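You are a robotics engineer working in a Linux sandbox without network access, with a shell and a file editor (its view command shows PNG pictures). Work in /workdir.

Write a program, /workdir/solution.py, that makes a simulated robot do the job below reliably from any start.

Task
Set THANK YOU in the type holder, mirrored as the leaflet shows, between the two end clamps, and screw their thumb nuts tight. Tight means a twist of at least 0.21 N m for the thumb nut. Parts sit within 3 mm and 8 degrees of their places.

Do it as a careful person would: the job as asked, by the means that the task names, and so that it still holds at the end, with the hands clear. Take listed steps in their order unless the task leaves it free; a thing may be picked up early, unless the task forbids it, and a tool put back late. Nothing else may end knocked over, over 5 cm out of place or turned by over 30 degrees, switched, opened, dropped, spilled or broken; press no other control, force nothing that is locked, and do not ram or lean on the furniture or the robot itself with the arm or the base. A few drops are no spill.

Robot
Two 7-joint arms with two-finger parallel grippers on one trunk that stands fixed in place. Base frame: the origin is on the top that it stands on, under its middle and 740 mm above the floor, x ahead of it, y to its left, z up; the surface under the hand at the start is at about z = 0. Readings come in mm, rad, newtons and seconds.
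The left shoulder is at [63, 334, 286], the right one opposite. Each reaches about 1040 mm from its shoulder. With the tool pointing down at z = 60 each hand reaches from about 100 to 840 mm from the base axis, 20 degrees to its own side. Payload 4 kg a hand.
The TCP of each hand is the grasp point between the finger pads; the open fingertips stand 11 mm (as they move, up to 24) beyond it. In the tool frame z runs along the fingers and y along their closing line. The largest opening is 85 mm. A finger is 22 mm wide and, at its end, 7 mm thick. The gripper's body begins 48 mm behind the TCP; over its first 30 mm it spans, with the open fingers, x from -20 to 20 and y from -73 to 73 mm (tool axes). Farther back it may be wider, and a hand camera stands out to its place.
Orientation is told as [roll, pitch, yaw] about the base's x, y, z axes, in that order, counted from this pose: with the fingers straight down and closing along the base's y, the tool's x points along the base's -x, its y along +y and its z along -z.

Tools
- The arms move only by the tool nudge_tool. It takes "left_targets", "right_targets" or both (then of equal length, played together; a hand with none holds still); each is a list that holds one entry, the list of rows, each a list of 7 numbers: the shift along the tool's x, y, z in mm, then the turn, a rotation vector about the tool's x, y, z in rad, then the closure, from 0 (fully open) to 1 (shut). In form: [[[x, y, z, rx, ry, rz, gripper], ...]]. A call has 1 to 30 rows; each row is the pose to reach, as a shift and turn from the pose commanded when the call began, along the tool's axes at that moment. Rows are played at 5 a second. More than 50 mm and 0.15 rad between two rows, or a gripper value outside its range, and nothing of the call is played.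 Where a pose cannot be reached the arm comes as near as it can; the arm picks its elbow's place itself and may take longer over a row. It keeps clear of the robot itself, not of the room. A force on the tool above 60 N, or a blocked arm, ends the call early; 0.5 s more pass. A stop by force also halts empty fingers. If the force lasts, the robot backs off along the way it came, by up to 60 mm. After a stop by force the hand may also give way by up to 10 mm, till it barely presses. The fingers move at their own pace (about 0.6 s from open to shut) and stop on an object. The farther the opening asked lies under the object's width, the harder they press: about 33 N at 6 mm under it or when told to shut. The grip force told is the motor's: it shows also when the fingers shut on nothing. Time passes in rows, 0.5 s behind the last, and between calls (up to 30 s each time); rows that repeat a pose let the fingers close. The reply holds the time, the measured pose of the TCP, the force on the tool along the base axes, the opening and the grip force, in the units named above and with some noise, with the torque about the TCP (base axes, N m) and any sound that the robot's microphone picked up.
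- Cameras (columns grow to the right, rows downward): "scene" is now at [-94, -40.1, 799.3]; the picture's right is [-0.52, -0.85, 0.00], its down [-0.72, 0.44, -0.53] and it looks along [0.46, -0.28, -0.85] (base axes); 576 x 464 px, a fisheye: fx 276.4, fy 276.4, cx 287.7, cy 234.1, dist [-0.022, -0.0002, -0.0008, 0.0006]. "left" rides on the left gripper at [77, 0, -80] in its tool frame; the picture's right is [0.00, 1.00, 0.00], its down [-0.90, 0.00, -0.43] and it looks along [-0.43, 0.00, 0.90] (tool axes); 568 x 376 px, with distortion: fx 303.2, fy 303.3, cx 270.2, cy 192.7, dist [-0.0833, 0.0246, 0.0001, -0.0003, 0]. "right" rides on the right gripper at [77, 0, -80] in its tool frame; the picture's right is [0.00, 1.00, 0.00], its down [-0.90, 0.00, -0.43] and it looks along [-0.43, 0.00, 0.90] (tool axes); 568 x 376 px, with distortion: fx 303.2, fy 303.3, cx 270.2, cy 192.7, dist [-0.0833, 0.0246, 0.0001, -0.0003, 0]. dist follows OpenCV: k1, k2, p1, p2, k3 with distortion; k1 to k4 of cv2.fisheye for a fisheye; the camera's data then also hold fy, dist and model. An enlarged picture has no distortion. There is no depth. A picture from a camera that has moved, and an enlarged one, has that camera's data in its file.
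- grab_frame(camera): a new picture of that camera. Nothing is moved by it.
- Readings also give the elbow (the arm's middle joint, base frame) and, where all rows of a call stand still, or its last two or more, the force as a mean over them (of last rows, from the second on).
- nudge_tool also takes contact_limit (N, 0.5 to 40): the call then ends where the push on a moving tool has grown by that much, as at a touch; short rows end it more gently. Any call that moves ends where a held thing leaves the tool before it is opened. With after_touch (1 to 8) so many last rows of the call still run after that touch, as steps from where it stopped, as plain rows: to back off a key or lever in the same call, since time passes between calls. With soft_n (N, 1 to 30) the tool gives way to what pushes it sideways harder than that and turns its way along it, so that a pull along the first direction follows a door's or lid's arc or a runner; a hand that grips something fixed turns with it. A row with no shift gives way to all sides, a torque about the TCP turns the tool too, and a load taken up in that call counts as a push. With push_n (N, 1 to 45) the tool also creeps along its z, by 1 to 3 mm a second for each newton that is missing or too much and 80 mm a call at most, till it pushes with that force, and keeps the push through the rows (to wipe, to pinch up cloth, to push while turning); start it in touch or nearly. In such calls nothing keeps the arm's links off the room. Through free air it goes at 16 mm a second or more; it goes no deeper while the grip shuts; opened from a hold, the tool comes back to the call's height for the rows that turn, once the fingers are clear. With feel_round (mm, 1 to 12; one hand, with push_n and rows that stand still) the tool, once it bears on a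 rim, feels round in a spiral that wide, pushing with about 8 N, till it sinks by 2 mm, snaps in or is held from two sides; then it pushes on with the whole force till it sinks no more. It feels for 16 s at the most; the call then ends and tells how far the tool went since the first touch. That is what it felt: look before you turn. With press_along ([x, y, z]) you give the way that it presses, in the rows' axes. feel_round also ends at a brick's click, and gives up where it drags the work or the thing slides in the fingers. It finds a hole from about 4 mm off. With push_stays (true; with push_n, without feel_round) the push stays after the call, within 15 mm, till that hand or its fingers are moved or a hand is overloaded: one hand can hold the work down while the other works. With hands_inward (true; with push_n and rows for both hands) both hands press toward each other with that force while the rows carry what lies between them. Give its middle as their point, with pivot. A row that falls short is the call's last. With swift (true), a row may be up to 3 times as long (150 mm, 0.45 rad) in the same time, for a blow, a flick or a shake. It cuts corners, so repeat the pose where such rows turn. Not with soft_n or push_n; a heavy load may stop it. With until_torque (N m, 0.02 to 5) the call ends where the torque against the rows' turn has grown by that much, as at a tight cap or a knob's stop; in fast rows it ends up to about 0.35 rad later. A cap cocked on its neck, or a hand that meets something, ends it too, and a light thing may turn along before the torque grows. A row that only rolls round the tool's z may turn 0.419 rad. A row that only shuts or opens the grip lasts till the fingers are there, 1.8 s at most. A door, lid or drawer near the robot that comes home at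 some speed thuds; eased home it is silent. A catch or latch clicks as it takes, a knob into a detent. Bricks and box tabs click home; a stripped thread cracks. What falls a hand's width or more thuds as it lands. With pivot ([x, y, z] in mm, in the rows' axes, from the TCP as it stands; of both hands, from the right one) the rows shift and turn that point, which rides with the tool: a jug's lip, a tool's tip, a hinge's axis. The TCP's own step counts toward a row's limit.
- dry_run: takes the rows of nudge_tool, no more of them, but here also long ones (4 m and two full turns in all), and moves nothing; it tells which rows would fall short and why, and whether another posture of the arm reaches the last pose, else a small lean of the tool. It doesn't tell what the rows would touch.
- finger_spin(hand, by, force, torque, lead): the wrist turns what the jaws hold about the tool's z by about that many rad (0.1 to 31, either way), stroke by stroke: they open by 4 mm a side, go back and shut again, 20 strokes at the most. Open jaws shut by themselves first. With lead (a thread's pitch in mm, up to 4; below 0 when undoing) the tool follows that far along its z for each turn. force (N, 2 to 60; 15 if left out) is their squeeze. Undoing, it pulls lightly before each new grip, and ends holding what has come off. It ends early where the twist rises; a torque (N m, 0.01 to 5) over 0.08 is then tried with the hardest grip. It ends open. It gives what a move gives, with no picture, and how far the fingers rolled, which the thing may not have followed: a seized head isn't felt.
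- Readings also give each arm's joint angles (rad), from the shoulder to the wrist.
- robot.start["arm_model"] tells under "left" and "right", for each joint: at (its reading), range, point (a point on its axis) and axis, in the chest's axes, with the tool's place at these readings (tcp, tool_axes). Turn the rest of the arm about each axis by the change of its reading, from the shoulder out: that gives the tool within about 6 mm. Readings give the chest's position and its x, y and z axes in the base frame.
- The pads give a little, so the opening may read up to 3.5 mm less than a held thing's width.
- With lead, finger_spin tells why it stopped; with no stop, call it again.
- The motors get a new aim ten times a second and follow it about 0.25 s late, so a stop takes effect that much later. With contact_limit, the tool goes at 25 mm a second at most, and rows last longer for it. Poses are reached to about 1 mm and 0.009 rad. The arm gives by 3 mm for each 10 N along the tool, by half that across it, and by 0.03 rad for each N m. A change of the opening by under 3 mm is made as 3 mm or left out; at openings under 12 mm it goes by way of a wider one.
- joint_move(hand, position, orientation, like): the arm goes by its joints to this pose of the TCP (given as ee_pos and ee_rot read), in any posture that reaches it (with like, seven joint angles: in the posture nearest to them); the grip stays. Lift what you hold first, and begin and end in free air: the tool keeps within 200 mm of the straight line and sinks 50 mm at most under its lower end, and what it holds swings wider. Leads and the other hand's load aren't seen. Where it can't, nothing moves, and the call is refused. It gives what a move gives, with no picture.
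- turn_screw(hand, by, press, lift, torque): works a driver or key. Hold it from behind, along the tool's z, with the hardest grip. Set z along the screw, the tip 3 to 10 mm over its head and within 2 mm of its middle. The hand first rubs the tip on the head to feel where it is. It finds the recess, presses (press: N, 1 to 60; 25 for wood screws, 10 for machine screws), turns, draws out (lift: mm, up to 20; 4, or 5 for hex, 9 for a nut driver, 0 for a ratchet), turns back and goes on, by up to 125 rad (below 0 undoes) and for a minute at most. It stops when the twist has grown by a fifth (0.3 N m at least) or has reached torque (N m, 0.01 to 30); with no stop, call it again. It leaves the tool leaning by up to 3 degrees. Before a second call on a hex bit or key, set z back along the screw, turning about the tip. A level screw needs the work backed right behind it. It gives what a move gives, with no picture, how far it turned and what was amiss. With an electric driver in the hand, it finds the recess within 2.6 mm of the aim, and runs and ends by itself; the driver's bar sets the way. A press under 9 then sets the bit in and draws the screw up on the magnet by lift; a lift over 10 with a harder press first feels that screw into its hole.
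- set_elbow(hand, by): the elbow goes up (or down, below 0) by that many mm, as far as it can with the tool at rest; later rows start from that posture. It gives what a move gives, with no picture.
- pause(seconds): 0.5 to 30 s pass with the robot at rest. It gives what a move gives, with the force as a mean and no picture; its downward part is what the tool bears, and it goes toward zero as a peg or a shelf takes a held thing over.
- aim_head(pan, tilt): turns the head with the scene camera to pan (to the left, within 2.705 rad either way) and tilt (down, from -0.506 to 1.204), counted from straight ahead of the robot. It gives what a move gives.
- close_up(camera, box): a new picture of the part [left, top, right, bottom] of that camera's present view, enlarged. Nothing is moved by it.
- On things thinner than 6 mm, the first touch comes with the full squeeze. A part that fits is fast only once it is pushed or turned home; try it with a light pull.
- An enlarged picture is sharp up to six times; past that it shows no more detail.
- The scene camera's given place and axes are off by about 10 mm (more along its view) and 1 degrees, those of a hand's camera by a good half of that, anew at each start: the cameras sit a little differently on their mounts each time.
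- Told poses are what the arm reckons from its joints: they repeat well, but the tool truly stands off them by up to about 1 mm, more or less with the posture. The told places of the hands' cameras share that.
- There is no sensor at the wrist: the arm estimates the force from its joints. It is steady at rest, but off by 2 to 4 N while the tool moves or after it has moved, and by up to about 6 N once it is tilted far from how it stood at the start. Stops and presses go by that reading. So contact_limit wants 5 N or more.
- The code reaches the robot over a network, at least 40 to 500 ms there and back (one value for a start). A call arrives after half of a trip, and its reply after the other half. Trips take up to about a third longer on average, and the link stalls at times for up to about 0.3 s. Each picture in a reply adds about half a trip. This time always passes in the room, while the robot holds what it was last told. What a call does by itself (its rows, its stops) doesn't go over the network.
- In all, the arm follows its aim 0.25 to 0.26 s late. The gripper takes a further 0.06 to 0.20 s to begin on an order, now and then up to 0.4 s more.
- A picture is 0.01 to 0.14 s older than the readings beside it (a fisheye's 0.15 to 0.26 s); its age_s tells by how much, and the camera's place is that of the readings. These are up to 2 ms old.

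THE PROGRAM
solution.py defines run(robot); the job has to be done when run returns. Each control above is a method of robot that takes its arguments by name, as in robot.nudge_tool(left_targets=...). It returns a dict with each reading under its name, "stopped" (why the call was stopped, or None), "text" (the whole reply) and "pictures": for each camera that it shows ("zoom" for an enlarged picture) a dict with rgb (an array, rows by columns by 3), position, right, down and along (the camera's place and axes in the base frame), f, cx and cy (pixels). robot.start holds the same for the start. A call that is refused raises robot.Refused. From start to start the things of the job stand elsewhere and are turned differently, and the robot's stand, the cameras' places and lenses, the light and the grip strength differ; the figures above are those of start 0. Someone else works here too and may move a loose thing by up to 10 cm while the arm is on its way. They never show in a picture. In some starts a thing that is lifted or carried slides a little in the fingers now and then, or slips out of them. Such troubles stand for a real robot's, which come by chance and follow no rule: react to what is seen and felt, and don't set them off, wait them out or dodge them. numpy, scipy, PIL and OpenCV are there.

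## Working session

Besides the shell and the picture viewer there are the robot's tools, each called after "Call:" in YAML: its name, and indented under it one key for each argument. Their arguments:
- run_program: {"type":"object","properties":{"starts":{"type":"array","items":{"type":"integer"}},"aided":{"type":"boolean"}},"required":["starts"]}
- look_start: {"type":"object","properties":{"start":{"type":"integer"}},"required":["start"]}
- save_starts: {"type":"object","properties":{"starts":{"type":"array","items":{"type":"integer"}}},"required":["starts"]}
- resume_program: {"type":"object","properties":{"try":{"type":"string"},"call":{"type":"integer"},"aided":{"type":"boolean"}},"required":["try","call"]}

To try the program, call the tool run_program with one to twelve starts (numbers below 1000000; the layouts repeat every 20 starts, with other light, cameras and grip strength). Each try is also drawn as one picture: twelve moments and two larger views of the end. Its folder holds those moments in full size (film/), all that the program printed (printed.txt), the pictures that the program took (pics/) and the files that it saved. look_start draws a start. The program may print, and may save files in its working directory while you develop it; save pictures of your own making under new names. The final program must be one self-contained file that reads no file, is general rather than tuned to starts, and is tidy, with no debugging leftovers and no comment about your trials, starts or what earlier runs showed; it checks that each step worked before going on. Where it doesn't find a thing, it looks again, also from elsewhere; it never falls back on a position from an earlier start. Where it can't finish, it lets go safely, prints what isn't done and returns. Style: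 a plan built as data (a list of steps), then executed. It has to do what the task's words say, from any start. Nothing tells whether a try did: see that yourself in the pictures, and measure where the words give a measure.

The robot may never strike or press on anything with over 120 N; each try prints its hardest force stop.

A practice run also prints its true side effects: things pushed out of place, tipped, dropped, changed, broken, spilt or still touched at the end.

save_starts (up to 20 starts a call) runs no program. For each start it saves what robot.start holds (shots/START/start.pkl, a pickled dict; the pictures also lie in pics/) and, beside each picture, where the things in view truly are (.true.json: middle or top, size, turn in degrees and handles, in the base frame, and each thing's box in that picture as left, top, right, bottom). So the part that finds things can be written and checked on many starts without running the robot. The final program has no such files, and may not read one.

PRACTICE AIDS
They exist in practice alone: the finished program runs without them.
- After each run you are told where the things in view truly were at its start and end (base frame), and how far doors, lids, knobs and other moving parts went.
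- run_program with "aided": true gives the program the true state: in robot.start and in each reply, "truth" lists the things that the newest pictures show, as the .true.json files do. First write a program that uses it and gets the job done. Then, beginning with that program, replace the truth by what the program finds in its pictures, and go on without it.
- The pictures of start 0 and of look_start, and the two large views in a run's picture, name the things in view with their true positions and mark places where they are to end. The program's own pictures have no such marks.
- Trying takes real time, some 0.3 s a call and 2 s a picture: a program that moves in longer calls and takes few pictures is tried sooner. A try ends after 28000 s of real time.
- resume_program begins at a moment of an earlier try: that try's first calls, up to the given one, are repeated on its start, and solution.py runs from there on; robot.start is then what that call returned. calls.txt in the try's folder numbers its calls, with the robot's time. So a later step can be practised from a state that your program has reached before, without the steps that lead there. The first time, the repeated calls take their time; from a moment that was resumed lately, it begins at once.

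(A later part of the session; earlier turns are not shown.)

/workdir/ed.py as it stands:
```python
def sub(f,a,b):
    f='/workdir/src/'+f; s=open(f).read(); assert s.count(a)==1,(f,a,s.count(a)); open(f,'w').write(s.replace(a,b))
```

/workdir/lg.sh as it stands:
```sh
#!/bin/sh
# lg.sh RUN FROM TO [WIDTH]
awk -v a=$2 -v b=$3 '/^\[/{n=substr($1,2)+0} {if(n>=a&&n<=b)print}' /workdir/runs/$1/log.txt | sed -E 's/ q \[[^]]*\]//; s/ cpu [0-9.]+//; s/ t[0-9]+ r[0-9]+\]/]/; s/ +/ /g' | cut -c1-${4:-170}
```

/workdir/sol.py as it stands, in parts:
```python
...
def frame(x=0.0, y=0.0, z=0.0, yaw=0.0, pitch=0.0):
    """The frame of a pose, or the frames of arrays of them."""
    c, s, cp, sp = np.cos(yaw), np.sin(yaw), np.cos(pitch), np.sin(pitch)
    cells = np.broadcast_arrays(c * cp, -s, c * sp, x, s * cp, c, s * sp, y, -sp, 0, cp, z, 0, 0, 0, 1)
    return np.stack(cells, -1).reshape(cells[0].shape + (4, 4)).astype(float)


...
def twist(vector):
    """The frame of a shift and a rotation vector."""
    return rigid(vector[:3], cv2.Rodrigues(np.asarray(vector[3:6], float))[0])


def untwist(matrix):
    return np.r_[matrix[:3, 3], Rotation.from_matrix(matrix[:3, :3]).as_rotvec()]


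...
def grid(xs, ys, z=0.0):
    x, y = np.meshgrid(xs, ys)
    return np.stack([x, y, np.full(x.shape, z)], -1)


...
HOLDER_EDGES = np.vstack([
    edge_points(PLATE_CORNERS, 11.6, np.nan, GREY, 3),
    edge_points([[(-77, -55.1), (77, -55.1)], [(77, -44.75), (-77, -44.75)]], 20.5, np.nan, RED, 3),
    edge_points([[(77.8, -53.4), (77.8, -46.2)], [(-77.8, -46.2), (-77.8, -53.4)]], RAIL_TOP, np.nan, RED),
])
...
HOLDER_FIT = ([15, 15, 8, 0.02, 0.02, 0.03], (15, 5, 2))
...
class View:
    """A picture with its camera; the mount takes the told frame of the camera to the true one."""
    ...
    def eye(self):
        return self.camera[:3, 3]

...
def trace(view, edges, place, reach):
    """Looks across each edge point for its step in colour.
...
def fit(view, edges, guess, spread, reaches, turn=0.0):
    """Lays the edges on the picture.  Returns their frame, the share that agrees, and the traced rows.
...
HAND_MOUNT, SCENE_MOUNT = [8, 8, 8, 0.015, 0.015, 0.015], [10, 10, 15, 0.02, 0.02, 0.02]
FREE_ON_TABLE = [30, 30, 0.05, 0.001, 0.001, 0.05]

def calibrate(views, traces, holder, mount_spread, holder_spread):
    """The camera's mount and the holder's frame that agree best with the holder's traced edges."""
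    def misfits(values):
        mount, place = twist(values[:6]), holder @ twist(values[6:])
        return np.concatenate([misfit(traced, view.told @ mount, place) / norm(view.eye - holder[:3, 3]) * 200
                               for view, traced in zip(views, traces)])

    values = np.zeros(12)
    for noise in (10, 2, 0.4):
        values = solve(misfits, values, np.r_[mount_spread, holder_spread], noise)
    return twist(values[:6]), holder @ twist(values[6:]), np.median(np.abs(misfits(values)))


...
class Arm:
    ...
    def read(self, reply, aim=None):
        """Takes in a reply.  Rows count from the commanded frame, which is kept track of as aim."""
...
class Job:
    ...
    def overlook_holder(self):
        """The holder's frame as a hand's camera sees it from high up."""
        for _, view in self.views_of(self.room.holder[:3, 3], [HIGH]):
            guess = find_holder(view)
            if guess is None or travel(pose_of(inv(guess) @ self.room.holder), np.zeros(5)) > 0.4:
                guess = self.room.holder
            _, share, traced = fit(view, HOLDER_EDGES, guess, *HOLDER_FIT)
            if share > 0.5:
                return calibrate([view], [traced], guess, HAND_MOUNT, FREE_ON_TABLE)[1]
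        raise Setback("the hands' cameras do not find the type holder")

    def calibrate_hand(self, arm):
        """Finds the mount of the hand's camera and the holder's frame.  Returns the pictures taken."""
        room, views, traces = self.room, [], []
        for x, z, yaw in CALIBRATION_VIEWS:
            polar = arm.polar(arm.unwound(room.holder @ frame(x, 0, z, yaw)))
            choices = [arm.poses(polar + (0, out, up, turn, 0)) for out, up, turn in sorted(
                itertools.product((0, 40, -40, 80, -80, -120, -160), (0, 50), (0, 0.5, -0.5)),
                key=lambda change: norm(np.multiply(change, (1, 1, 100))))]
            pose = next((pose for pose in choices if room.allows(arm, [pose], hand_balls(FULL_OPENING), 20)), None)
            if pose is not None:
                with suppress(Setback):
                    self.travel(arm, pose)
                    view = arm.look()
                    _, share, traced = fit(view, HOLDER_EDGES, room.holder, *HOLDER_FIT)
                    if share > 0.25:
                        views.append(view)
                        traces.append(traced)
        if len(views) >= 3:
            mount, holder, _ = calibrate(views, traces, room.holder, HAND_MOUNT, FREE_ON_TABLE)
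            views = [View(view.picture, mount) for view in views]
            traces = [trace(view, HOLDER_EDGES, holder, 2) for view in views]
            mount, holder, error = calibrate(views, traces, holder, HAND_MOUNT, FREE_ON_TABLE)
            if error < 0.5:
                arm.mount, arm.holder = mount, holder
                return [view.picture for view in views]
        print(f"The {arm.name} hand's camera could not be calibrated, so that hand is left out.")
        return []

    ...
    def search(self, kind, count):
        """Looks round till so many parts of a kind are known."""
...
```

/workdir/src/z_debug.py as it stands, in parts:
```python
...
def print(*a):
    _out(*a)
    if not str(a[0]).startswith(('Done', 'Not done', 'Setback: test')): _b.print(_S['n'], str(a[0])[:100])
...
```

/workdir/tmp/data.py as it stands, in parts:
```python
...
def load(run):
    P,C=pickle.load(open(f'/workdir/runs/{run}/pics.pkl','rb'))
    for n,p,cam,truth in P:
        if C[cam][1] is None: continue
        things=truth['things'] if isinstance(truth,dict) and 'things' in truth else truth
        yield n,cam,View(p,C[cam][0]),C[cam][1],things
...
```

View /workdir/tmp/m.png

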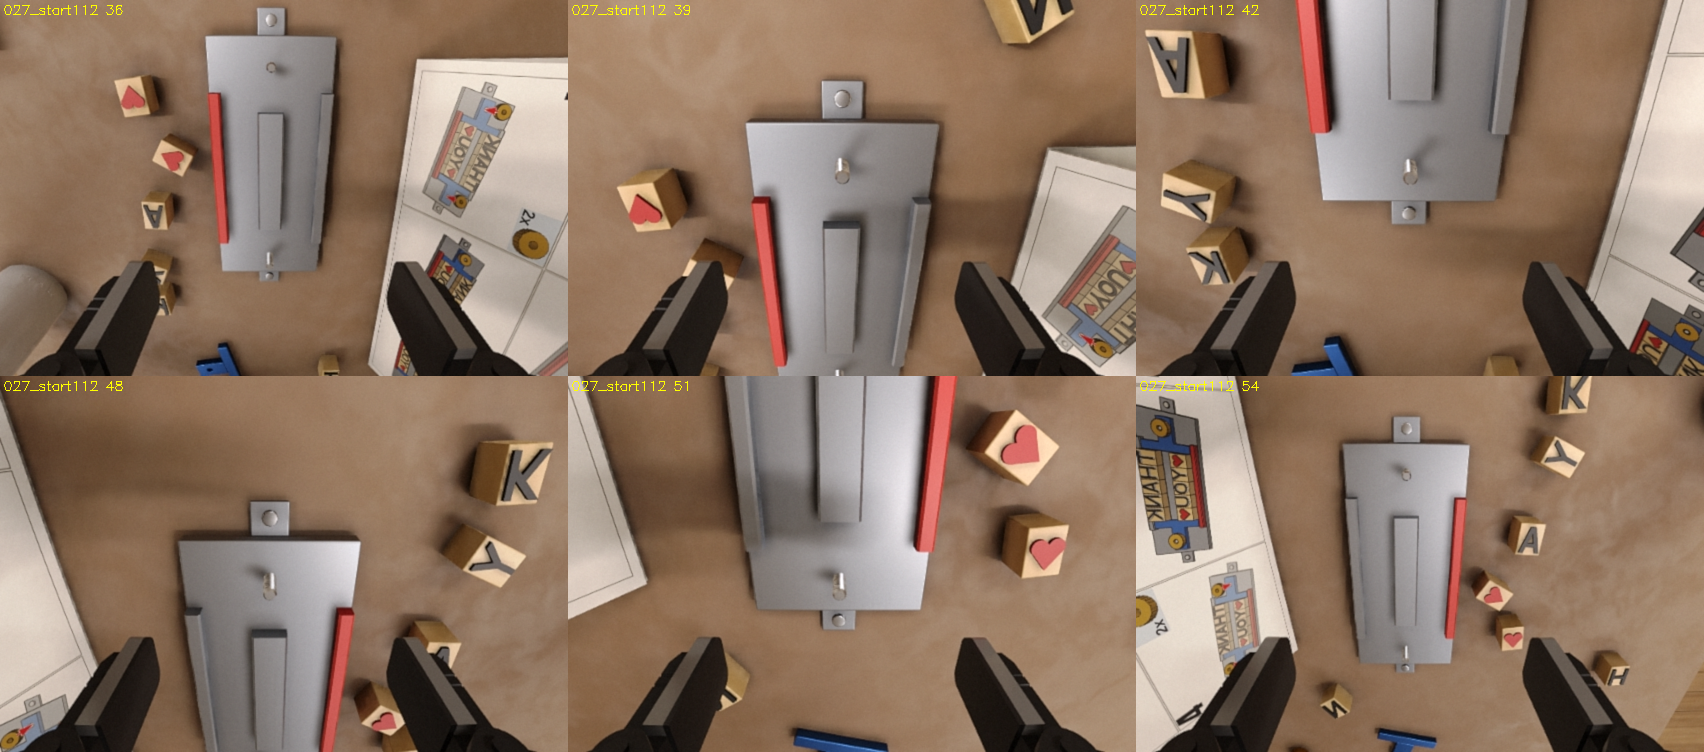

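```bash
cd /workdir; export OMP_NUM_THREADS=1; sed -n '/^def find_holder/,/^def calibrate/p' src/b_vision.py | head -60; python3 - <<'E'
from ed import sub
sub('b_vision.py','''def calibrate(views''','''def fit_holder(view, guess):
    """The best of the holder's fits round a guess, since a camera may be off by more than one fit reaches."""
    shifts = grid(*[np.arange(-36, 37, 18)] * 2).reshape(-1, 3)
    return max((fit(view, HOLDER_EDGES, guess @ frame(*shift), *HOLDER_FIT) for shift in shifts),
               key=lambda found: found[1])


def calibrate(views''')
sub('e_job.py','_, share, traced = fit(view, HOLDER_EDGES, room.holder, *HOLDER_FIT)','_, share, traced = fit_holder(view, room.holder)')
sub('e_job.py','_, share, traced = fit(view, HOLDER_EDGES, guess, *HOLDER_FIT)','_, share, traced = fit_holder(view, guess)')
E
./build.sh; cat > tmp/t_cal.py <<'E'
"""t_cal.py EXTRA_MM RUN.. : hand calibration on saved pictures with added camera error and a poor guess"""
import sys,pickle,time,re; sys.path.insert(0,'/workdir')
from sol import *
np.set_printoptions(suppress=True,linewidth=200,precision=1)
extra=float(sys.argv[1])
for run in sys.argv[2:]:
    P,C=pickle.load(open(f'/workdir/runs/{run}/pics.pkl','rb'))
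    log=open(f'/workdir/runs/{run}/log.txt').read()
    last=int(re.search(r'\[(\d+) [^\]]*\] notice',log).group(1))
    pics=[p for p in P if p[0]<=last and p[2]!='scene'][1:]
    g=np.random.default_rng(int(run.split('start')[1]))
    H0=C['left'][1] if C['left'][1] is not None else C['right'][1]
    for cam in ('left','right'):
        a=g.uniform(0,7); E=twist(np.r_[extra*np.cos(a),extra*np.sin(a),g.normal(0,extra/2),g.normal(0,extra/1500,3)])
        V=[]
        for p in pics:
            if p[2]==cam:
                v=View(p[1],np.eye(4)); T=v.told@E
                V.append(View({**p[1],'position':T[:3,3],'right':T[:3,0],'down':T[:3,1],'along':T[:3,2]},np.eye(4)))
        a=g.uniform(0,7); guess=H0@frame(17*np.cos(a),17*np.sin(a),0,g.normal(0,.012))
        t=time.time(); F=[fit_holder(v,guess) for v in V]
        views=[v for v,f in zip(V,F) if f[1]>.25]; traces=[f[2] for f in F if f[1]>.25]
        m,h,_=calibrate(views,traces,guess,HAND_MOUNT,FREE_ON_TABLE)
        views=[View(v.picture,m) for v in views]
        m,h,err=calibrate(views,[trace(v,HOLDER_EDGES,h,2) for v in views],h,HAND_MOUNT,FREE_ON_TABLE)
        d=untwist(inv(C[cam][0])@E@m); dh=untwist(inv(C[cam][1])@h)
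        print(run,cam,[round(float(f[1]),2) for f in F],'mount',untwist(E@m)[:3],'d',d[:3],'holder d',dh[:2],'err %.2f'%err,'cpu %.0f'%(time.time()-t),'BAD'*int(norm(dh[:2])>.7),flush=True)
E
(timeout 500 python3 tmp/t_cal.py 12 027_start113 027_start114 027_start116 027_start117 027_start118 027_start119 > tmp/cal1.txt 2>&1 &); timeout 500 python3 tmp/t_cal.py 0 027_start112; timeout 400 python3 tmp/t_cal.py 12 027_start143 027_start148 027_start149 027_start150 027_start151; cat tmp/cal1.txt
```

```text
def find_holder(view):
    """The holder's frame, roughly: a red rail of the right length with the grey plate beside it."""
    points = grid(np.arange(-100, 800, 2.0), np.arange(-700, 700, 2.0), RAIL_TOP - 3)
    red = np.nan_to_num(log_ratio(view.colours(points), 0, 1)) > 0.7
    count, labels = cv2.connectedComponents(red.astype(np.uint8))
    for label in range(1, count):
        spots = points[labels == label][:, :2]
        if len(spots) > 100:
            variances, axes = np.linalg.eigh(np.cov(spots.T))
            width, length = np.sqrt(12 * variances)
            if width < 30 and 125 < length < 185:
                for sign in (1, -1):
                    holder = frame(*spots.mean(0), 0, np.arctan2(*(sign * axes[::-1, 1]))) @ frame(y=50)
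                    plate = view.colours(apply(holder, grid(np.arange(-70, 71, 5), np.arange(-30, 41, 5), 15)))
                    if np.median(np.abs(log_ratio(plate, 0, 2))) < 0.25:
                        return holder
    return None


def best_outline(view, base, mark, outside, inside, xs, ys, yaws):
    """The frame in which mark is highest at the points inside against the points outside."""
    shifts = grid(xs, ys).reshape(-1, 1, 3)
    scores = []
    for yaw in yaws:
        inner, outer = (mark(view.colours(apply(base, shifts + apply(frame(yaw=yaw), points))))
                        for points in (inside, outside))
        scores.append(np.nan_to_num(inner - outer).mean(1))
    turn, shift = np.unravel_index(np.argmax(scores), np.shape(scores))
    return base @ frame(*shifts[shift, 0], yaws[turn]), np.max(scores)


def table_likeness(view, holder):
    """A function that is near 1 for the colours of the table round the holder, and near 0 for others."""
    around = view.colours(apply(holder, grid(np.arange(-300, 301, 5), np.arange(-200, 81, 5))))
    table = np.nanmedian(log_ratio(around, 0, 2))
    return lambda rgb: np.exp(-((log_ratio(rgb, 0, 2) - table) / (0.35 * table)) ** 2)


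def find_leaflet(view, holder):
    """The frame at the middle of the foot of the leaflet's front sheet, and how well it stands out."""
    table = table_likeness(view, holder)

    def border(inset):
        up = np.arange(10, 100, 6.0)
        sides = [np.c_[np.full(len(up), s * (210 - inset)), up / 2, up * 0.87] for s in (1, -1)]
        return np.vstack([grid(np.arange(-200, 201, 10), [inset / 2], inset * 0.87)[0], *sides])

    return best_outline(view, holder, lambda rgb: 1 - table(rgb), border(-7), border(7),
                        np.arange(-260, 261, 5), np.arange(70, 300, 4), np.radians(np.arange(-12, 13, 1.5)))


def find_wall(view, holder):
    """A frame on the table's far edge, with y toward the wall, and how well that edge stands out."""
    xs = np.arange(-650, 651, 10)
    return best_outline(view, holder, table_likeness(view, holder), grid(xs, [10])[0], grid(xs, [-10])[0],
                        [0], np.arange(280, 600, 4), np.radians(np.arange(-6, 7)))


# How far a camera may be off its told frame, and the holder off a first estimate.
HAND_MOUNT, SCENE_MOUNT = [8, 8, 8, 0.015, 0.015, 0.015], [10, 10, 15, 0.02, 0.02, 0.02]
027_start112 left [1.0, 0.7, 0.47, 0.55, 0.51, 1.0] mount [-2.9 -1.4  6.3] d [-0. -0. -0.] holder d [-0. -0.] err 0.09 cpu 4 
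027_start112 right [0.82, 0.78, 0.47, 0.7, 0.7, 0.99] mount [-4.3 15.3 -1.5] d [ 0.2 11.7  6.2] holder d [-12.2  -0. ] err 0.07 cpu 4 BAD
027_start143 left [1.0, 0.72, 0.5, 0.73, 0.48, 1.0] mount [-0.2  2.2 -2.3] d [ 0. -0.  0.] holder d [-0. -0.] err 0.10 cpu 4 
027_start143 right [1.0, 0.94, 0.49, 0.73, 0.58, 1.0] mount [ 1.8  3.3 -6.3] d [ 0.  0. -0.] holder d [-0. -0.] err 0.10 cpu 3 
027_start148 left [1.0, 0.73, 0.51, 0.7, 0.51, 1.18] mount [ -3.    5.4 -15.5] d [-0.  0.  0.] holder d [ 0. -0.] err 0.11 cpu 5 
027_start148 right [1.0, 0.64, 0.5, 0.66, 0.5, 1.0] mount [-2.1  2.1 -0.2] d [ 0. -0.  0.] holder d [ 0. -0.] err 0.07 cpu 4 
027_start149 left [1.0, 0.62, 0.58, 0.97, 0.5, 0.98] mount [-0.8 -4.3  1.2] d [ 0. -0.  0.] holder d [ 0. -0.] err 0.12 cpu 4 
027_start149 right [1.0, 0.57, 0.52, 0.55, 0.49, 0.99] mount [ 3.2 -6.  -0.5] d [0. 0. 0.] holder d [0. 0.] err 0.12 cpu 4 
027_start150 left [1.0, 0.59, 0.57, 0.95, 0.46, 0.78] mount [ 1.2  6.4 10.3] d [ 0. -0. -0.] holder d [ 0. -0.] err 0.12 cpu 5 
027_start150 right [1.0, 0.66, 0.49, 0.66, 0.47, 0.99] mount [0.2 4.1 4.3] d [ 0.  0. -0.] holder d [ 0. -0.] err 0.23 cpu 4 
027_start151 left [1.0, 0.74, 0.59, 0.97, 0.53, 1.0] mount [ -1.4  -3.8 -11.7] d [-0.  0.  0.] holder d [-0.  0.] err 0.11 cpu 5 
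027_start151 right [1.0, 0.7, 0.52, 0.7, 0.5, 1.0] mount [  1.4   2.1 -11.5] d [ 0. -0.  0.] holder d [-0. -0.] err 0.09 cpu 4 
027_start113 left [1.0, 0.63, 0.68, 0.82, 0.49, 0.99] mount [-5.7 -3.5  2.6] d [ 0. -0.  0.] holder d [ 0. -0.] err 0.13 cpu 4 
027_start113 right [1.0, 0.71, 0.49, 0.66, 0.51, 1.0] mount [6.  3.4 0.3] d [ 0. -0.  0.] holder d [ 0. -0.] err 0.08 cpu 4 
027_start114 left [1.0, 0.66, 0.68, 0.8, 0.47, 0.83] mount [2.8 2.2 4.7] d [ 0. -0.  0.] holder d [-0. -0.] err 0.10 cpu 5 
027_start114 right [1.0, 0.67, 0.5, 0.68, 0.5, 0.99] mount [-1.5 -0.1  2.2] d [-0. -0. -0.] holder d [-0.  0.] err 0.10 cpu 4 
027_start116 left [1.0, 0.62, 0.49, 0.59, 0.51, 1.0] mount [ 4.7 -2.1  1.4] d [0. 0. 0.] holder d [ 0. -0.] err 0.20 cpu 4 
027_start116 right [0.98, 0.73, 0.49, 0.68, 0.53, 0.99] mount [4.1 3.5 4.4] d [-0. -0.  0.] holder d [-0.  0.] err 0.11 cpu 4 
027_start117 left [1.0, 0.66, 0.5, 0.69, 0.48, 1.0] mount [-1.8  1.8  3.7] d [ 0.  0. -0.] holder d [-0. -0.] err 0.13 cpu 4 
027_start117 right [1.0, 0.55, 0.51, 0.59, 0.49, 1.0] mount [-4.1 -2.  -1.9] d [-0. -0. -0.] holder d [-0.  0.] err 0.21 cpu 4 
027_start118 left [1.0, 0.71, 0.5, 0.61, 0.53, 0.99] mount [ 3.4 -3.8 -8.8] d [ 0. -0.  0.] holder d [-0.  0.] err 0.21 cpu 5 
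027_start118 right [1.17, 0.67, 0.5, 0.65, 0.49, 0.98] mount [-7.1  1.1 -2.7] d [ 0.  0. -0.] holder d [-0. -0.] err 0.18 cpu 5 
027_start119 left [1.0, 0.66, 0.51, 0.68, 0.49, 0.99] mount [-1.8  2.2 -1.3] d [-0.  0. -0.] holder d [-0. -0.] err 0.13 cpu 5 
027_start119 right [1.0, 0.66, 0.49, 0.48, 0.49, 0.98] mount [5.  1.8 3.6] d [ 0.  0. -0.] holder d [-0. -0.] err 0.28 cpu 4 
```

```bash
cd /workdir; ./lg.sh 027_start118 300 540 190 | grep -v "set_e\|blobs" | grep -v "nudge [lr] [0-9]* \[" | cut -c1-190 | head -120
```

```text
[300] finge r 0 {'by': 31, 'lead': 1.25, 'force': 15, 'torque': 0.35} [264.0, -89.1, 53.0] [0.002, 0.005, 0.089] F [0.0, 0.6, 1.3] w 43.2 105.7 ['fingers rolled: 17.977', 'strokes: 6']
[302] nudge r 20 {'contact_limit': 14} [264.5, -89.4, 52.6] [0.0, 0.005, 2.863] F [-1.0, 0.0, 1.0] w 38.1 6.5 
[303] nudge r 19 {'contact_limit': 14} [263.5, -89.5, 50.5] [0.0, -0.011, -0.784] F [0.3, -0.6, 1.4] w 38.1 5.6 
[304] finge r 0 {'by': 31, 'lead': 1.25, 'force': 40, 'torque': 0.35} [264.3, -89.4, 47.5] [0.007, 0.009, 0.091] F [0.1, 0.1, -0.2] w 43.5 106.0 ['fingers rolled: 17.977', 'strokes: 6']
[306] nudge r 20 {'contact_limit': 14} [264.1, -89.2, 49.7] [-0.004, 0.006, 2.86] F [-0.1, -0.5, 0.1] w 38.7 5.5 
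[307] nudge r 19 {'contact_limit': 14} [263.6, -88.8, 50.8] [0.002, -0.012, -0.785] F [1.3, -0.7, -1.3] w 38.7 6.0 
[308] finge r 0 {'by': 31, 'lead': 1.25, 'force': 40, 'torque': 0.35} [264.1, -89.1, 50.5] [0.005, 0.0, -2.405] F [0.8, 1.2, 0.5] w 43.2 40.0 ['fingers rolled: 2.234', 'strokes: 3', 'stopped
[310] fit share 0.79 n 69 d [-0.2 -0.08 0.01 0. -0. 4.09] at [264.27 -88.51 22.09 -0.71]
Done: screw the nut at x -100, y 0.
[310] plan screw the nut at x 100, y 0: right final pick [ 700.2 -334.4 26.92 3.93 0. ] put [ 405.97 -229.98 48.93 4.08 0. ]
[313] notice nut[702, -332, -45] | nut unseen 135
[313] fit share 0.96 n 72 d [ 0.49 -1.04 -0. 0.01 0.01 -0. ] at [ 701.25 -333.32 -0.1 -0.78]
[314] nudge r 18 {'contact_limit': 14} [700.9, -333.6, 27.1] [-0.002, -0.002, -2.356] F [0.8, -0.9, 1.3] w 38.4 6.2 
[319] fit share 0.99 n 72 d [-0.37 -0.18 -0.71 0.44 -0.03 -0. ] at [ 404.72 -230.31 63.48 -0.62]
[320] nudge r 10 {'contact_limit': 14} [405.8, -230.1, 57.4] [0.0, -0.005, -2.195] F [-1.9, -0.6, 4.9] w 28.5 6.6 
[320] lower ((0, 17.5), (0, 6.5)) -> 7.8 part [-0.42 -0.55 7.76 0.06 -0.07 0.2 ]
[322] finge r 0 {'by': 31, 'lead': 1.25, 'force': 15, 'torque': 0.35} [405.7, -230.6, 54.7] [0.008, 0.005, -0.449] F [0.3, -1.4, 0.5] w 41.9 112.7 ['fingers rolled: 17.104', 'strokes: 6']
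[324] nudge r 17 {'contact_limit': 14} [406.5, -230.0, 52.6] [0.0, 0.005, 1.891] F [0.0, -0.4, 1.0] w 38.4 4.6 
[325] nudge r 16 {'contact_limit': 14} [406.2, -229.5, 51.0] [0.003, -0.009, -2.199] F [0.3, -0.7, 0.8] w 38.1 4.4 
[326] finge r 0 {'by': 31, 'lead': 1.25, 'force': 40, 'torque': 0.35} [405.4, -230.2, 47.2] [0.007, 0.003, -0.457] F [0.1, -0.8, -0.7] w 43.2 96.0 ['fingers rolled: 17.104', 'strokes: 6']
[328] nudge r 17 {'contact_limit': 14} [406.4, -230.4, 49.0] [0.0, -0.002, 1.883] F [-0.9, -2.1, 0.3] w 38.4 4.3 
[329] nudge r 16 {'contact_limit': 14} [405.6, -230.2, 50.9] [0.002, -0.01, -2.199] F [-1.5, 0.2, 0.0] w 38.4 3.8 
[330] finge r 0 {'by': 31, 'lead': 1.25, 'force': 40, 'torque': 0.35} [405.6, -230.4, 50.8] [0.001, 0.009, 1.059] F [-0.4, -0.1, -0.6] w 43.2 29.7 ['fingers rolled: 3.875', 'strokes: 3', 'st
[332] fit share 0.89 n 72 d [-0.15 0.21 0.01 -0.02 0. -1.61] at [ 406.03 -229.68 21.93 -0.81]
Done: screw the nut at x 100, y 0.
[335] fit share 0.41 n 49 d [ 1.18 -0.85 0. 0.02 -0.01 0.59] at [264.25 -87.15 12.09 2.37]
[335] fit share 0.56 n 61 d [ 0.42 0.04 -0. -0.01 0.01 0.34] at [ 406.32 -230.18 11.92 -0.78]
[335] fit share 0.71 n 111 d [-0.18 -0.17 -0. 0. -0.01 -0.32] at [ 320.59 -104.73 12.09 -0.79]
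[335] fit share 0.87 n 148 d [-0.38 0.22 -0.01 -0.02 0.01 -0.62] at [ 337.85 -121.42 12.06 -0.8 ]
[335] fit share 0.95 n 117 d [-0.41 -0.09 0.01 -0.01 -0.04 0.17] at [ 354.73 -138.71 12.06 -0.78]
[335] fit share 0.73 n 92 d [-0.61 -0.37 -0.02 -0.02 -0. 0.41] at [ 371.52 -155.87 12.01 -0.78]
[335] fit share 0.95 n 93 d [-0.02 -0.49 -0. -0.02 0.03 0.15] at [ 388.97 -173.47 12. -0.78]
[335] fit share 0.87 n 60 d [-0.81 -0.01 -0. 0. 0.01 -0.67] at [ 280.12 -144.36 12. -0.8 ]
[335] fit share 0.91 n 116 d [-0.8 0.4 -0.02 -0.02 -0.06 0.27] at [ 297.54 -161.18 11.96 -0.78]
[335] fit share 0.89 n 106 d [-0.39 -0.09 -0.04 -0.03 0.06 1.24] at [ 314.62 -178.92 11.92 -0.76]
[335] fit share 1.00 n 83 d [-0.15 -0.01 -0. -0.01 0. -0.18] at [ 331.96 -196.13 11.94 -0.79]
[335] fit share 0.95 n 60 d [ 0.06 0.56 0. 0. -0.08 -0.57] at [ 349.63 -212.98 11.92 -0.79]
[335] fit share 0.96 n 72 d [-0.12 -0.04 0. -0.03 -0.02 2.09] at [264.35 -88.54 22.09 -0.75]
[335] fit share 0.94 n 72 d [-0.35 -0.02 0. -0.01 -0. -1.81] at [ 405.72 -229.7 21.93 -0.82]
[338] fit share 0.29 n 42 d [-1.42 1.38 -0.01 0. -0.02 3.8 ] at [264.51 -90.56 12.07 2.42]
[341] fit share 0.44 n 49 d [ 0.74 0.91 -0. 0. -0.02 -0.53] at [263.31 -88.7 12.08 2.35]
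[344] fit share 0.44 n 61 d [ 1.11 0.42 0.01 0.04 0.02 -0.72] at [263.4 -88.1 12.09 2.34]
Setback: the clamp does not sit in its place.
[344] SEARCH clamp 1
[347] fit share 1.00 n 72 d [ -1.01 0.45 0. 0.01 -0.02 -15.13] at [ 411.98 -252.19 -0.11 -1.05]
[347] notice | unseen 137
[347] EXAMINE clamp [ 285.7 -111.2 14.06]
[350] fit share 0.86 n 72 d [-0.3 1. 0. 0.01 0. 19.05] at [257.2 -96.84 0.07 -0.45]
[350] notice | unseen 132
[355] fit share 1.00 n 72 d [ 0.26 1.38 -0.01 0.02 -0.02 -0.01] at [252.51 -88.94 0.02 -0.79]
[355] fit share 0.40 n 29 d [-0.27 -2.42 0. 0.01 0.01 1.59] at [481.6 211.14 0.49 -0.76]
[355] notice | unseen 130
[358] notice | unseen 129
[361] notice | unseen 129
[361] locate clamp 4 views seed [ 279.29 -106.35 14.03] -> [ 285.82 -116.23 45.18] z-axis [-0.67 0.72 0.19] x-axis [ 0.13 -0.14 0.98] filled 0.43 truth None
[361] plan hang the clamp at x -100, y 0: right RELOC pick [ 274.67 -104.29 66.39 2.32 0.6 ] put [173.15 -6.55 25.22 2.56 -0.78]
[370] nudge r 13 {'contact_limit': 14} [275.7, -104.8, 66.0] [0.002, 0.598, 2.319] F [0.4, 0.7, 1.1] w 35.2 3.5 
Setback: the fingers did not get hold of the clamp.
[373] SEARCH clamp 1
[376] notice | unseen 134
[376] EXAMINE clamp [ 275.09 -100.6 14.07]
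[379] notice | unseen 133
[382] fit share 0.92 n 72 d [ 0.33 0.09 0. -0. 0.01 -17.01] at [251.34 -88.03 0.08 -1.08]
[382] notice | unseen 130
[385] fit share 0.96 n 69 d [ 0.05 0.72 0. 0. 0.02 16.86] at [ 411.15 -250.98 -0.11 -0.49]
[385] fit share 0.88 n 72 d [-0.54 0.96 0. 0.01 0. 17.86] at [258.07 -97.75 0.07 -0.47]
[385] notice | unseen 129
[388] notice | unseen 129
[388] locate clamp 4 views seed [300.54 -96.34 14.09] -> [ 285.52 -109.42 48.03] z-axis [ 0.7 -0.71 0. ] x-axis [-0. 0. 1.] filled 0.32 truth None
[395] notice | unseen 129
[395] notice | unseen 129
[395] notice | unseen 129
[395] notice | unseen 128
[395] notice | unseen 128
[395] notice | unseen 128
[395] EXAMINE clamp [ 262.38 -134.55 14. ]
[398] notice | unseen 128
[401] fit share 0.57 n 72 d [-0.77 -0.8 -0. 0.01 -0. -0.01] at [259.14 -94.95 0.07 -0.78]
[401] notice | unseen 128
[404] notice | unseen 128
[407] notice | unseen 128
[407] locate clamp 4 views seed [ 285.7 -102.71 14.07] -> [ 287.23 -111.73 48.65] z-axis [-0.7 0.71 0.08] x-axis [ 0.06 -0.06 1. ] filled 0.23 truth None
[407] EXAMINE clamp [249.62 -79.4 14.09]
[410] notice | unseen 128
[413] fit share 0.76 n 61 d [ 0.3 -0.27 0. -0.01 -0.01 -16.74] at [252.84 -90.03 0.08 -1.08]
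[413] notice | unseen 128
[416] notice nut[417, -259, -45] | nut unseen 128
[419] notice | nut unseen 128
[419] locate clamp 4 views seed [ 300.55 -100.58 14.08] -> [ 285.71 -109.75 48.12] z-axis [ 0.71 -0.71 0. ] x-axis [-0. 0. 1.] filled 0.36 truth None
[419] plan hang the clamp at x -100, y 0: right RELOC pick [ 299.82 -123.85 67.97 5.5 0.8 ] put [ 287.03 -273.84 24.73 4.65 -0.77]
[424] nudge r 15 {'contact_limit': 14} [299.4, -123.7, 68.0] [-0.002, 0.796, -0.791] F [0.2, 0.6, 1.5] w 36.0 3.5 
Setback: the fingers did not get hold of the clamp.
[427] SEARCH clamp 1
[430] notice | nut unseen 133
[430] EXAMINE clamp [298.42 -98.46 14.09]
[433] notice | nut unseen 133
[436] fit share 0.96 n 70 d [ 0.26 0.84 0. 0. 0. 17.73] at [ 409.26 -251.05 -0.11 -0.48]
[436] fit share 0.89 n 72 d [ -0.17 0.98 0. 0.02 -0.01 -17.99] at [256.22 -98.01 0.07 -1.1 ]
[436] notice | unseen 129
[439] fit share 0.93 n 72 d [ 0.28 0.43 0. 0.01 0.01 17.66] at [249.78 -88.11 0.08 -0.48]
[439] fit share 0.75 n 70 d [-0.86 0.6 0. 0. 0.01 -0.23] at [415.57 0.96 0.33 -0.79]
[439] notice | unseen 128
[442] notice | unseen 128
[442] locate clamp 4 views seed [ 279.33 -100.6 14.07] -> [ 285.97 -109.09 47.84] z-axis [ 0.7 -0.71 0. ] x-axis [-0. 0. 1.] filled 0.29 truth None
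[442] EXAMINE clamp [ 262.38 -134.55 14. ]
[445] notice | unseen 128
[448] fit share 0.32 n 40 d [ 1.34 0.05 0. -0. 0.01 0.18] at [ 241.1 -122.37 0.02 -0.78]
[448] notice | unseen 128
[451] fit share 0.82 n 72 d [-0.31 -0.71 0. -0. 0. 13.91] at [259.52 -95.21 0.07 -0.54]
[451] notice | unseen 128
[454] notice | unseen 128
[454] locate clamp 4 views seed [ 289.95 -111.2 14.06] -> [ 285.32 -109.43 47.42] z-axis [-0.7 0.71 0. ] x-axis [ 0. -0. 1.] filled 0.26 truth None
[461] notice | unseen 128
[461] notice | unseen 128
[461] fit share 0.68 n 69 d [ 0.16 2.71 0. -0. -0.01 0.03] at [496.64 -36.76 0.3 -0.78]
[461] notice | unseen 128
[461] fit share 0.71 n 70 d [ 1.1 1.4 -0. -0. 0. -0.05] at [496.38 -37.65 0.3 -0.79]
[461] notice | unseen 128
[461] notice | unseen 128
[461] fit share 0.42 n 69 d [ 1.06 0.46 0. -0. -0.02 12.49] at [495.69 -39.7 0.3 -0.57]
```

```bash
cd /workdir; python3 pv.py 2 027_start118:335,338,341,344; sed -n '/^def seen_height/,/^def trace/p' src/b_vision.py; sed -n '/^def edge_points/,/^HOLDER_EDGES/p' src/a_head.py; sed -n '/^class Part/,$p' src/a_head.py
```

```text
def seen_height(view, edges, place):
    """The height at which each edge point shows in the outline: its foot where it faces the camera."""
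    facing = ((apply(inv(place), view.eye)[:2] - edges[:, :2]) * edges[:, 2:4]).sum(1) > 0
    return np.where(facing, edges[:, 5], edges[:, 4])


def trace(view, edges, place, reach):
def edge_points(lines, top, foot, colour, spacing=1.0):
    """Rows of x, y, outward normal, top height, foot height and colour weights along polylines.

    The inside lies to the left of a line.  Where the face under an edge is turned to the camera,
    the outline is seen at the foot; with a foot of nan such an edge is left out.
    """
    rows = []
    for line in lines:
        for a, b in itertools.pairwise(np.array(line, float)):
            length = norm(b - a)
            if length > 0.3:
                along, count = (b - a) / length, max(1, round(length / spacing) - 1)
                for offset in (np.arange(count) - (count - 1) / 2) * length / (count + 1):
                    rows.append([*((a + b) / 2 + offset * along), along[1], -along[0], top, foot, *colour])
    return np.array(rows)


def closed(polygons):
    return [polygon + polygon[:1] for polygon in polygons]


def prism(outline, bottom, top, bare_bottom=(), bare_top=()):
    """Rows of a point on a prism and its outward normal, as long as the area that it stands for.

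    The bare polygons are left out of its ends.
    """
    rows = []
    for z, sense, bare in ((bottom, -1, bare_bottom), (top, 1, bare_top)):
        polygons = [np.float32(polygon) for polygon in (outline, *bare)]
        rows += [(x, y, z, 0, 0, 4 * sense) for x, y in itertools.product(np.arange(-43.01, 44, 2), repeat=2)
                 if sum(cv2.pointPolygonTest(polygon, (x, y), False) > 0 for polygon in polygons) % 2]
    for a, b in itertools.pairwise(np.array(outline + outline[:1], float)):
        along, up = int(norm(b - a) / 2) + 1, int((top - bottom) / 2)
        dx, dy = (b - a) / along * (top - bottom) / up
        rows += [(*(a + (b - a) * (i + 0.5) / along), bottom + (top - bottom) * (k + 0.5) / up, dy, -dx, 0)
                 for i in range(along) for k in range(up)]
    return np.array(rows)


@dataclass
class Shape:
    family: str
    polygons: list  # the figure that is seen from above
    height: float
    edges: np.ndarray
    material: str
    skin: np.ndarray  # the surface on which the material shows
    boxes: list  # x of the middle, half length and half width of what it fills
    grasps: list  # a frame with y along the closing line, the width there, and whether it can be put in so
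    depth: float  # how far the fingertips reach down past its middle when it is put in
    symmetry: int = 1


def grasps(height, *lines):
    """Both ways of gripping along each level line (x, yaw, width, direct), and from top to underside."""
    frames = [(frame(x, 0, height / 2, yaw), width, direct) for x, yaw, width, direct in lines]
    frames.append((twist((0, 0, height / 2, pi / 2, 0, 0)), height, False))
    return [(line @ frame(yaw=yaw), width, direct) for line, width, direct in frames for yaw in (0, pi)]


def block(*polygons, family="letter", symmetry=1):
    feet = edge_points([[(11.35, -15), (11.35, 15)], [(-11.35, 15), (-11.35, -15)]], np.nan, 0, ANY, 2)
    edges = np.vstack([edge_points(closed(polygons), 28.6, 26.3, INK), feet])
    skin = prism(both_sides([(12, -16), (12, 16)]), 0, 26.3, bare_top=polygons)
    return Shape(family, polygons, 28.6, edges, "wood", skin, [(0, 12, 16)],
                 grasps(28.6, (0, 0, 32, True), (0, pi / 2, 24, False)), 0.8, symmetry)


def stadium(radius):
    return both_sides(arc(0, -3, radius, -90, 0) + arc(0, 3, radius, 0, 90))


CLAMP = [[(-39, -44), (-25, -44), (-25, -13), (18, -13), (18, 13), (-25, 13), (-25, 44), (-39, 44)]]
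NUT, BOSS = [arc(0, 0, 14.3, 0, 360, 37)], [arc(0, 0, 8, 0, 360, 25)]
DISC = 9.0  # the height of the middle of a nut's disc, which stands on its boss
SHAPES = {
    "T": block(both_sides([(2, -13), (2, 9), (10, 9), (10, 13)])),
    "H": block(both_sides([(6, -2), (6, -13), (10, -13), (10, 13), (6, 13), (6, 2)]), symmetry=2),
    "A": block(both_sides([(4.1, -7), (5.8, -13), (10, -13), (2.65, 13)]),
               [(0, 7.1), (2.9, -3), (-2.9, -3)]),
    "N": block([(-10, -13), (-5.2, -13), (6, 5.4), (6, -13), (10, -13), (10, 13), (5.2, 13),
                (-6, -5.4), (-6, 13), (-10, 13)], symmetry=2),
    "K": block([(-10, -13), (-5.15, -13), (2.85, -0.65), (6, -3.9), (6, -13), (10, -13), (10, 13),
                (6, 13), (6, 2.3), (-4.35, 13), (-10, 13), (-0.25, 2.65)]),
    "Y": block(both_sides([(2, -13), (2, -1.3), (10, 13), (5.4, 13), (0, 3.2)])),
    "O": block(stadium(10), stadium(6)[::-1], symmetry=2),
    "U": block(both_sides(arc(0, -3, 10, -90, 0) + [(10, 13), (6, 13)] + arc(0, -3, 6, 0, -90))),
    "heart": block(both_sides([(0, -10.3)] + arc(4.8, 3.9, 5.25, -40, 156, 11)), family="heart"),
    "clamp": Shape("clamp", CLAMP, 10.0,
                   np.vstack([edge_points(closed(CLAMP), 9.8, np.nan, BLUE, 2),
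                              edge_points([arc(0, 0, 4.6, 360, 0, 25)], 10, 10, ANY)]),
                   "blue", prism(*CLAMP, 0, 10), [(-32, 7, 44), (-3.5, 21.5, 13)],
                   grasps(10, (0, 0, 26, True), (-10.5, pi / 2, 57, False)), 2.5),
    "nut": Shape("nut", NUT, 14.0, edge_points(NUT + [arc(0, 0, 4.3, 360, 0, 37)], 14, 14, ANY, 3),
                 "brass", np.vstack([prism(*NUT, 4, 14, bare_bottom=BOSS), prism(*BOSS, 0, 4, bare_top=BOSS)]),
                 [(0, 14.3, 6), (0, 10, 10), (0, 6, 14.3)],
                 grasps(14, *[(0, k * pi / 4, 28.5, True) for k in range(4)]), 3.5, 40),
}

PLATE_CORNERS = [[(s * x, s * y) for x, y in corner] for s in (1, -1) for corner in (
    [(84, -55.4), (124, -55.4), (124, -16)], [(124, 16), (124, 55.4), (84, 55.4)])]
HOLDER_EDGES = np.vstack([
class Part:
    kind: str
    place: np.ndarray
    seen_from: float = 0.0  # the distance of the camera that saw it
    stray: bool = False  # it may lie in any way, and was not found by the figure on its top

    @property
    def shape(self):
        return SHAPES[self.kind]

    @property
    def middle(self):
        return apply(self.place, (0, 0, self.shape.height / 2))

    @property
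    def tilt(self):
        return np.arccos(np.clip(self.place[2, 2], -1, 1))

    @property
    def is_plain(self):
        """Whether it stands upright and its kind is sure.  A stray block has yet to be read."""
        return self.tilt < 0.02 and not (self.stray and self.shape.material == "wood")

    def corners(self, margin=0.0):
        """Points on the edges of its top and its underside."""
        return apply(self.place, [(x + u * (a + margin), v * (b + margin), z) for x, a, b in self.shape.boxes
                                  for u in (-1, 0, 1) for v in (-1, 0, 1) for z in (-margin, self.shape.height + margin)])

    def solids(self):
        half = self.shape.height / 2
        return [Solid(self.place @ frame(x, 0, half), (a, b, half)) for x, a, b in self.shape.boxes]

    def overlaps(self, other):
        return apart(self.place, other.place) < 70 and min(
            solid.distance(a.middle) for a, b in ((self, other), (other, self)) for solid in b.solids()) < 9

    def lowered(self, level):
        """Its frame when it is lowered till it touches that level."""
        return frame(z=level - self.corners()[:, 2].min()) @ self.place

    def is_at(self, goal):
        shift = untwist(inv(goal) @ self.place)
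        turn = wrap(shift[5], 2 * pi / self.shape.symmetry)
        return norm(shift[:3]) < 3 and abs(turn) < 0.12 and self.tilt < 0.12


def stray(kind, place, level):
    """A stray part.  If it is close to the table's level, it is taken to lie there."""
    part = Part(kind, place, stray=True)
    if part.corners()[:, 2].min() < level + 5:
        part.place = part.lowered(level)
    return part
```

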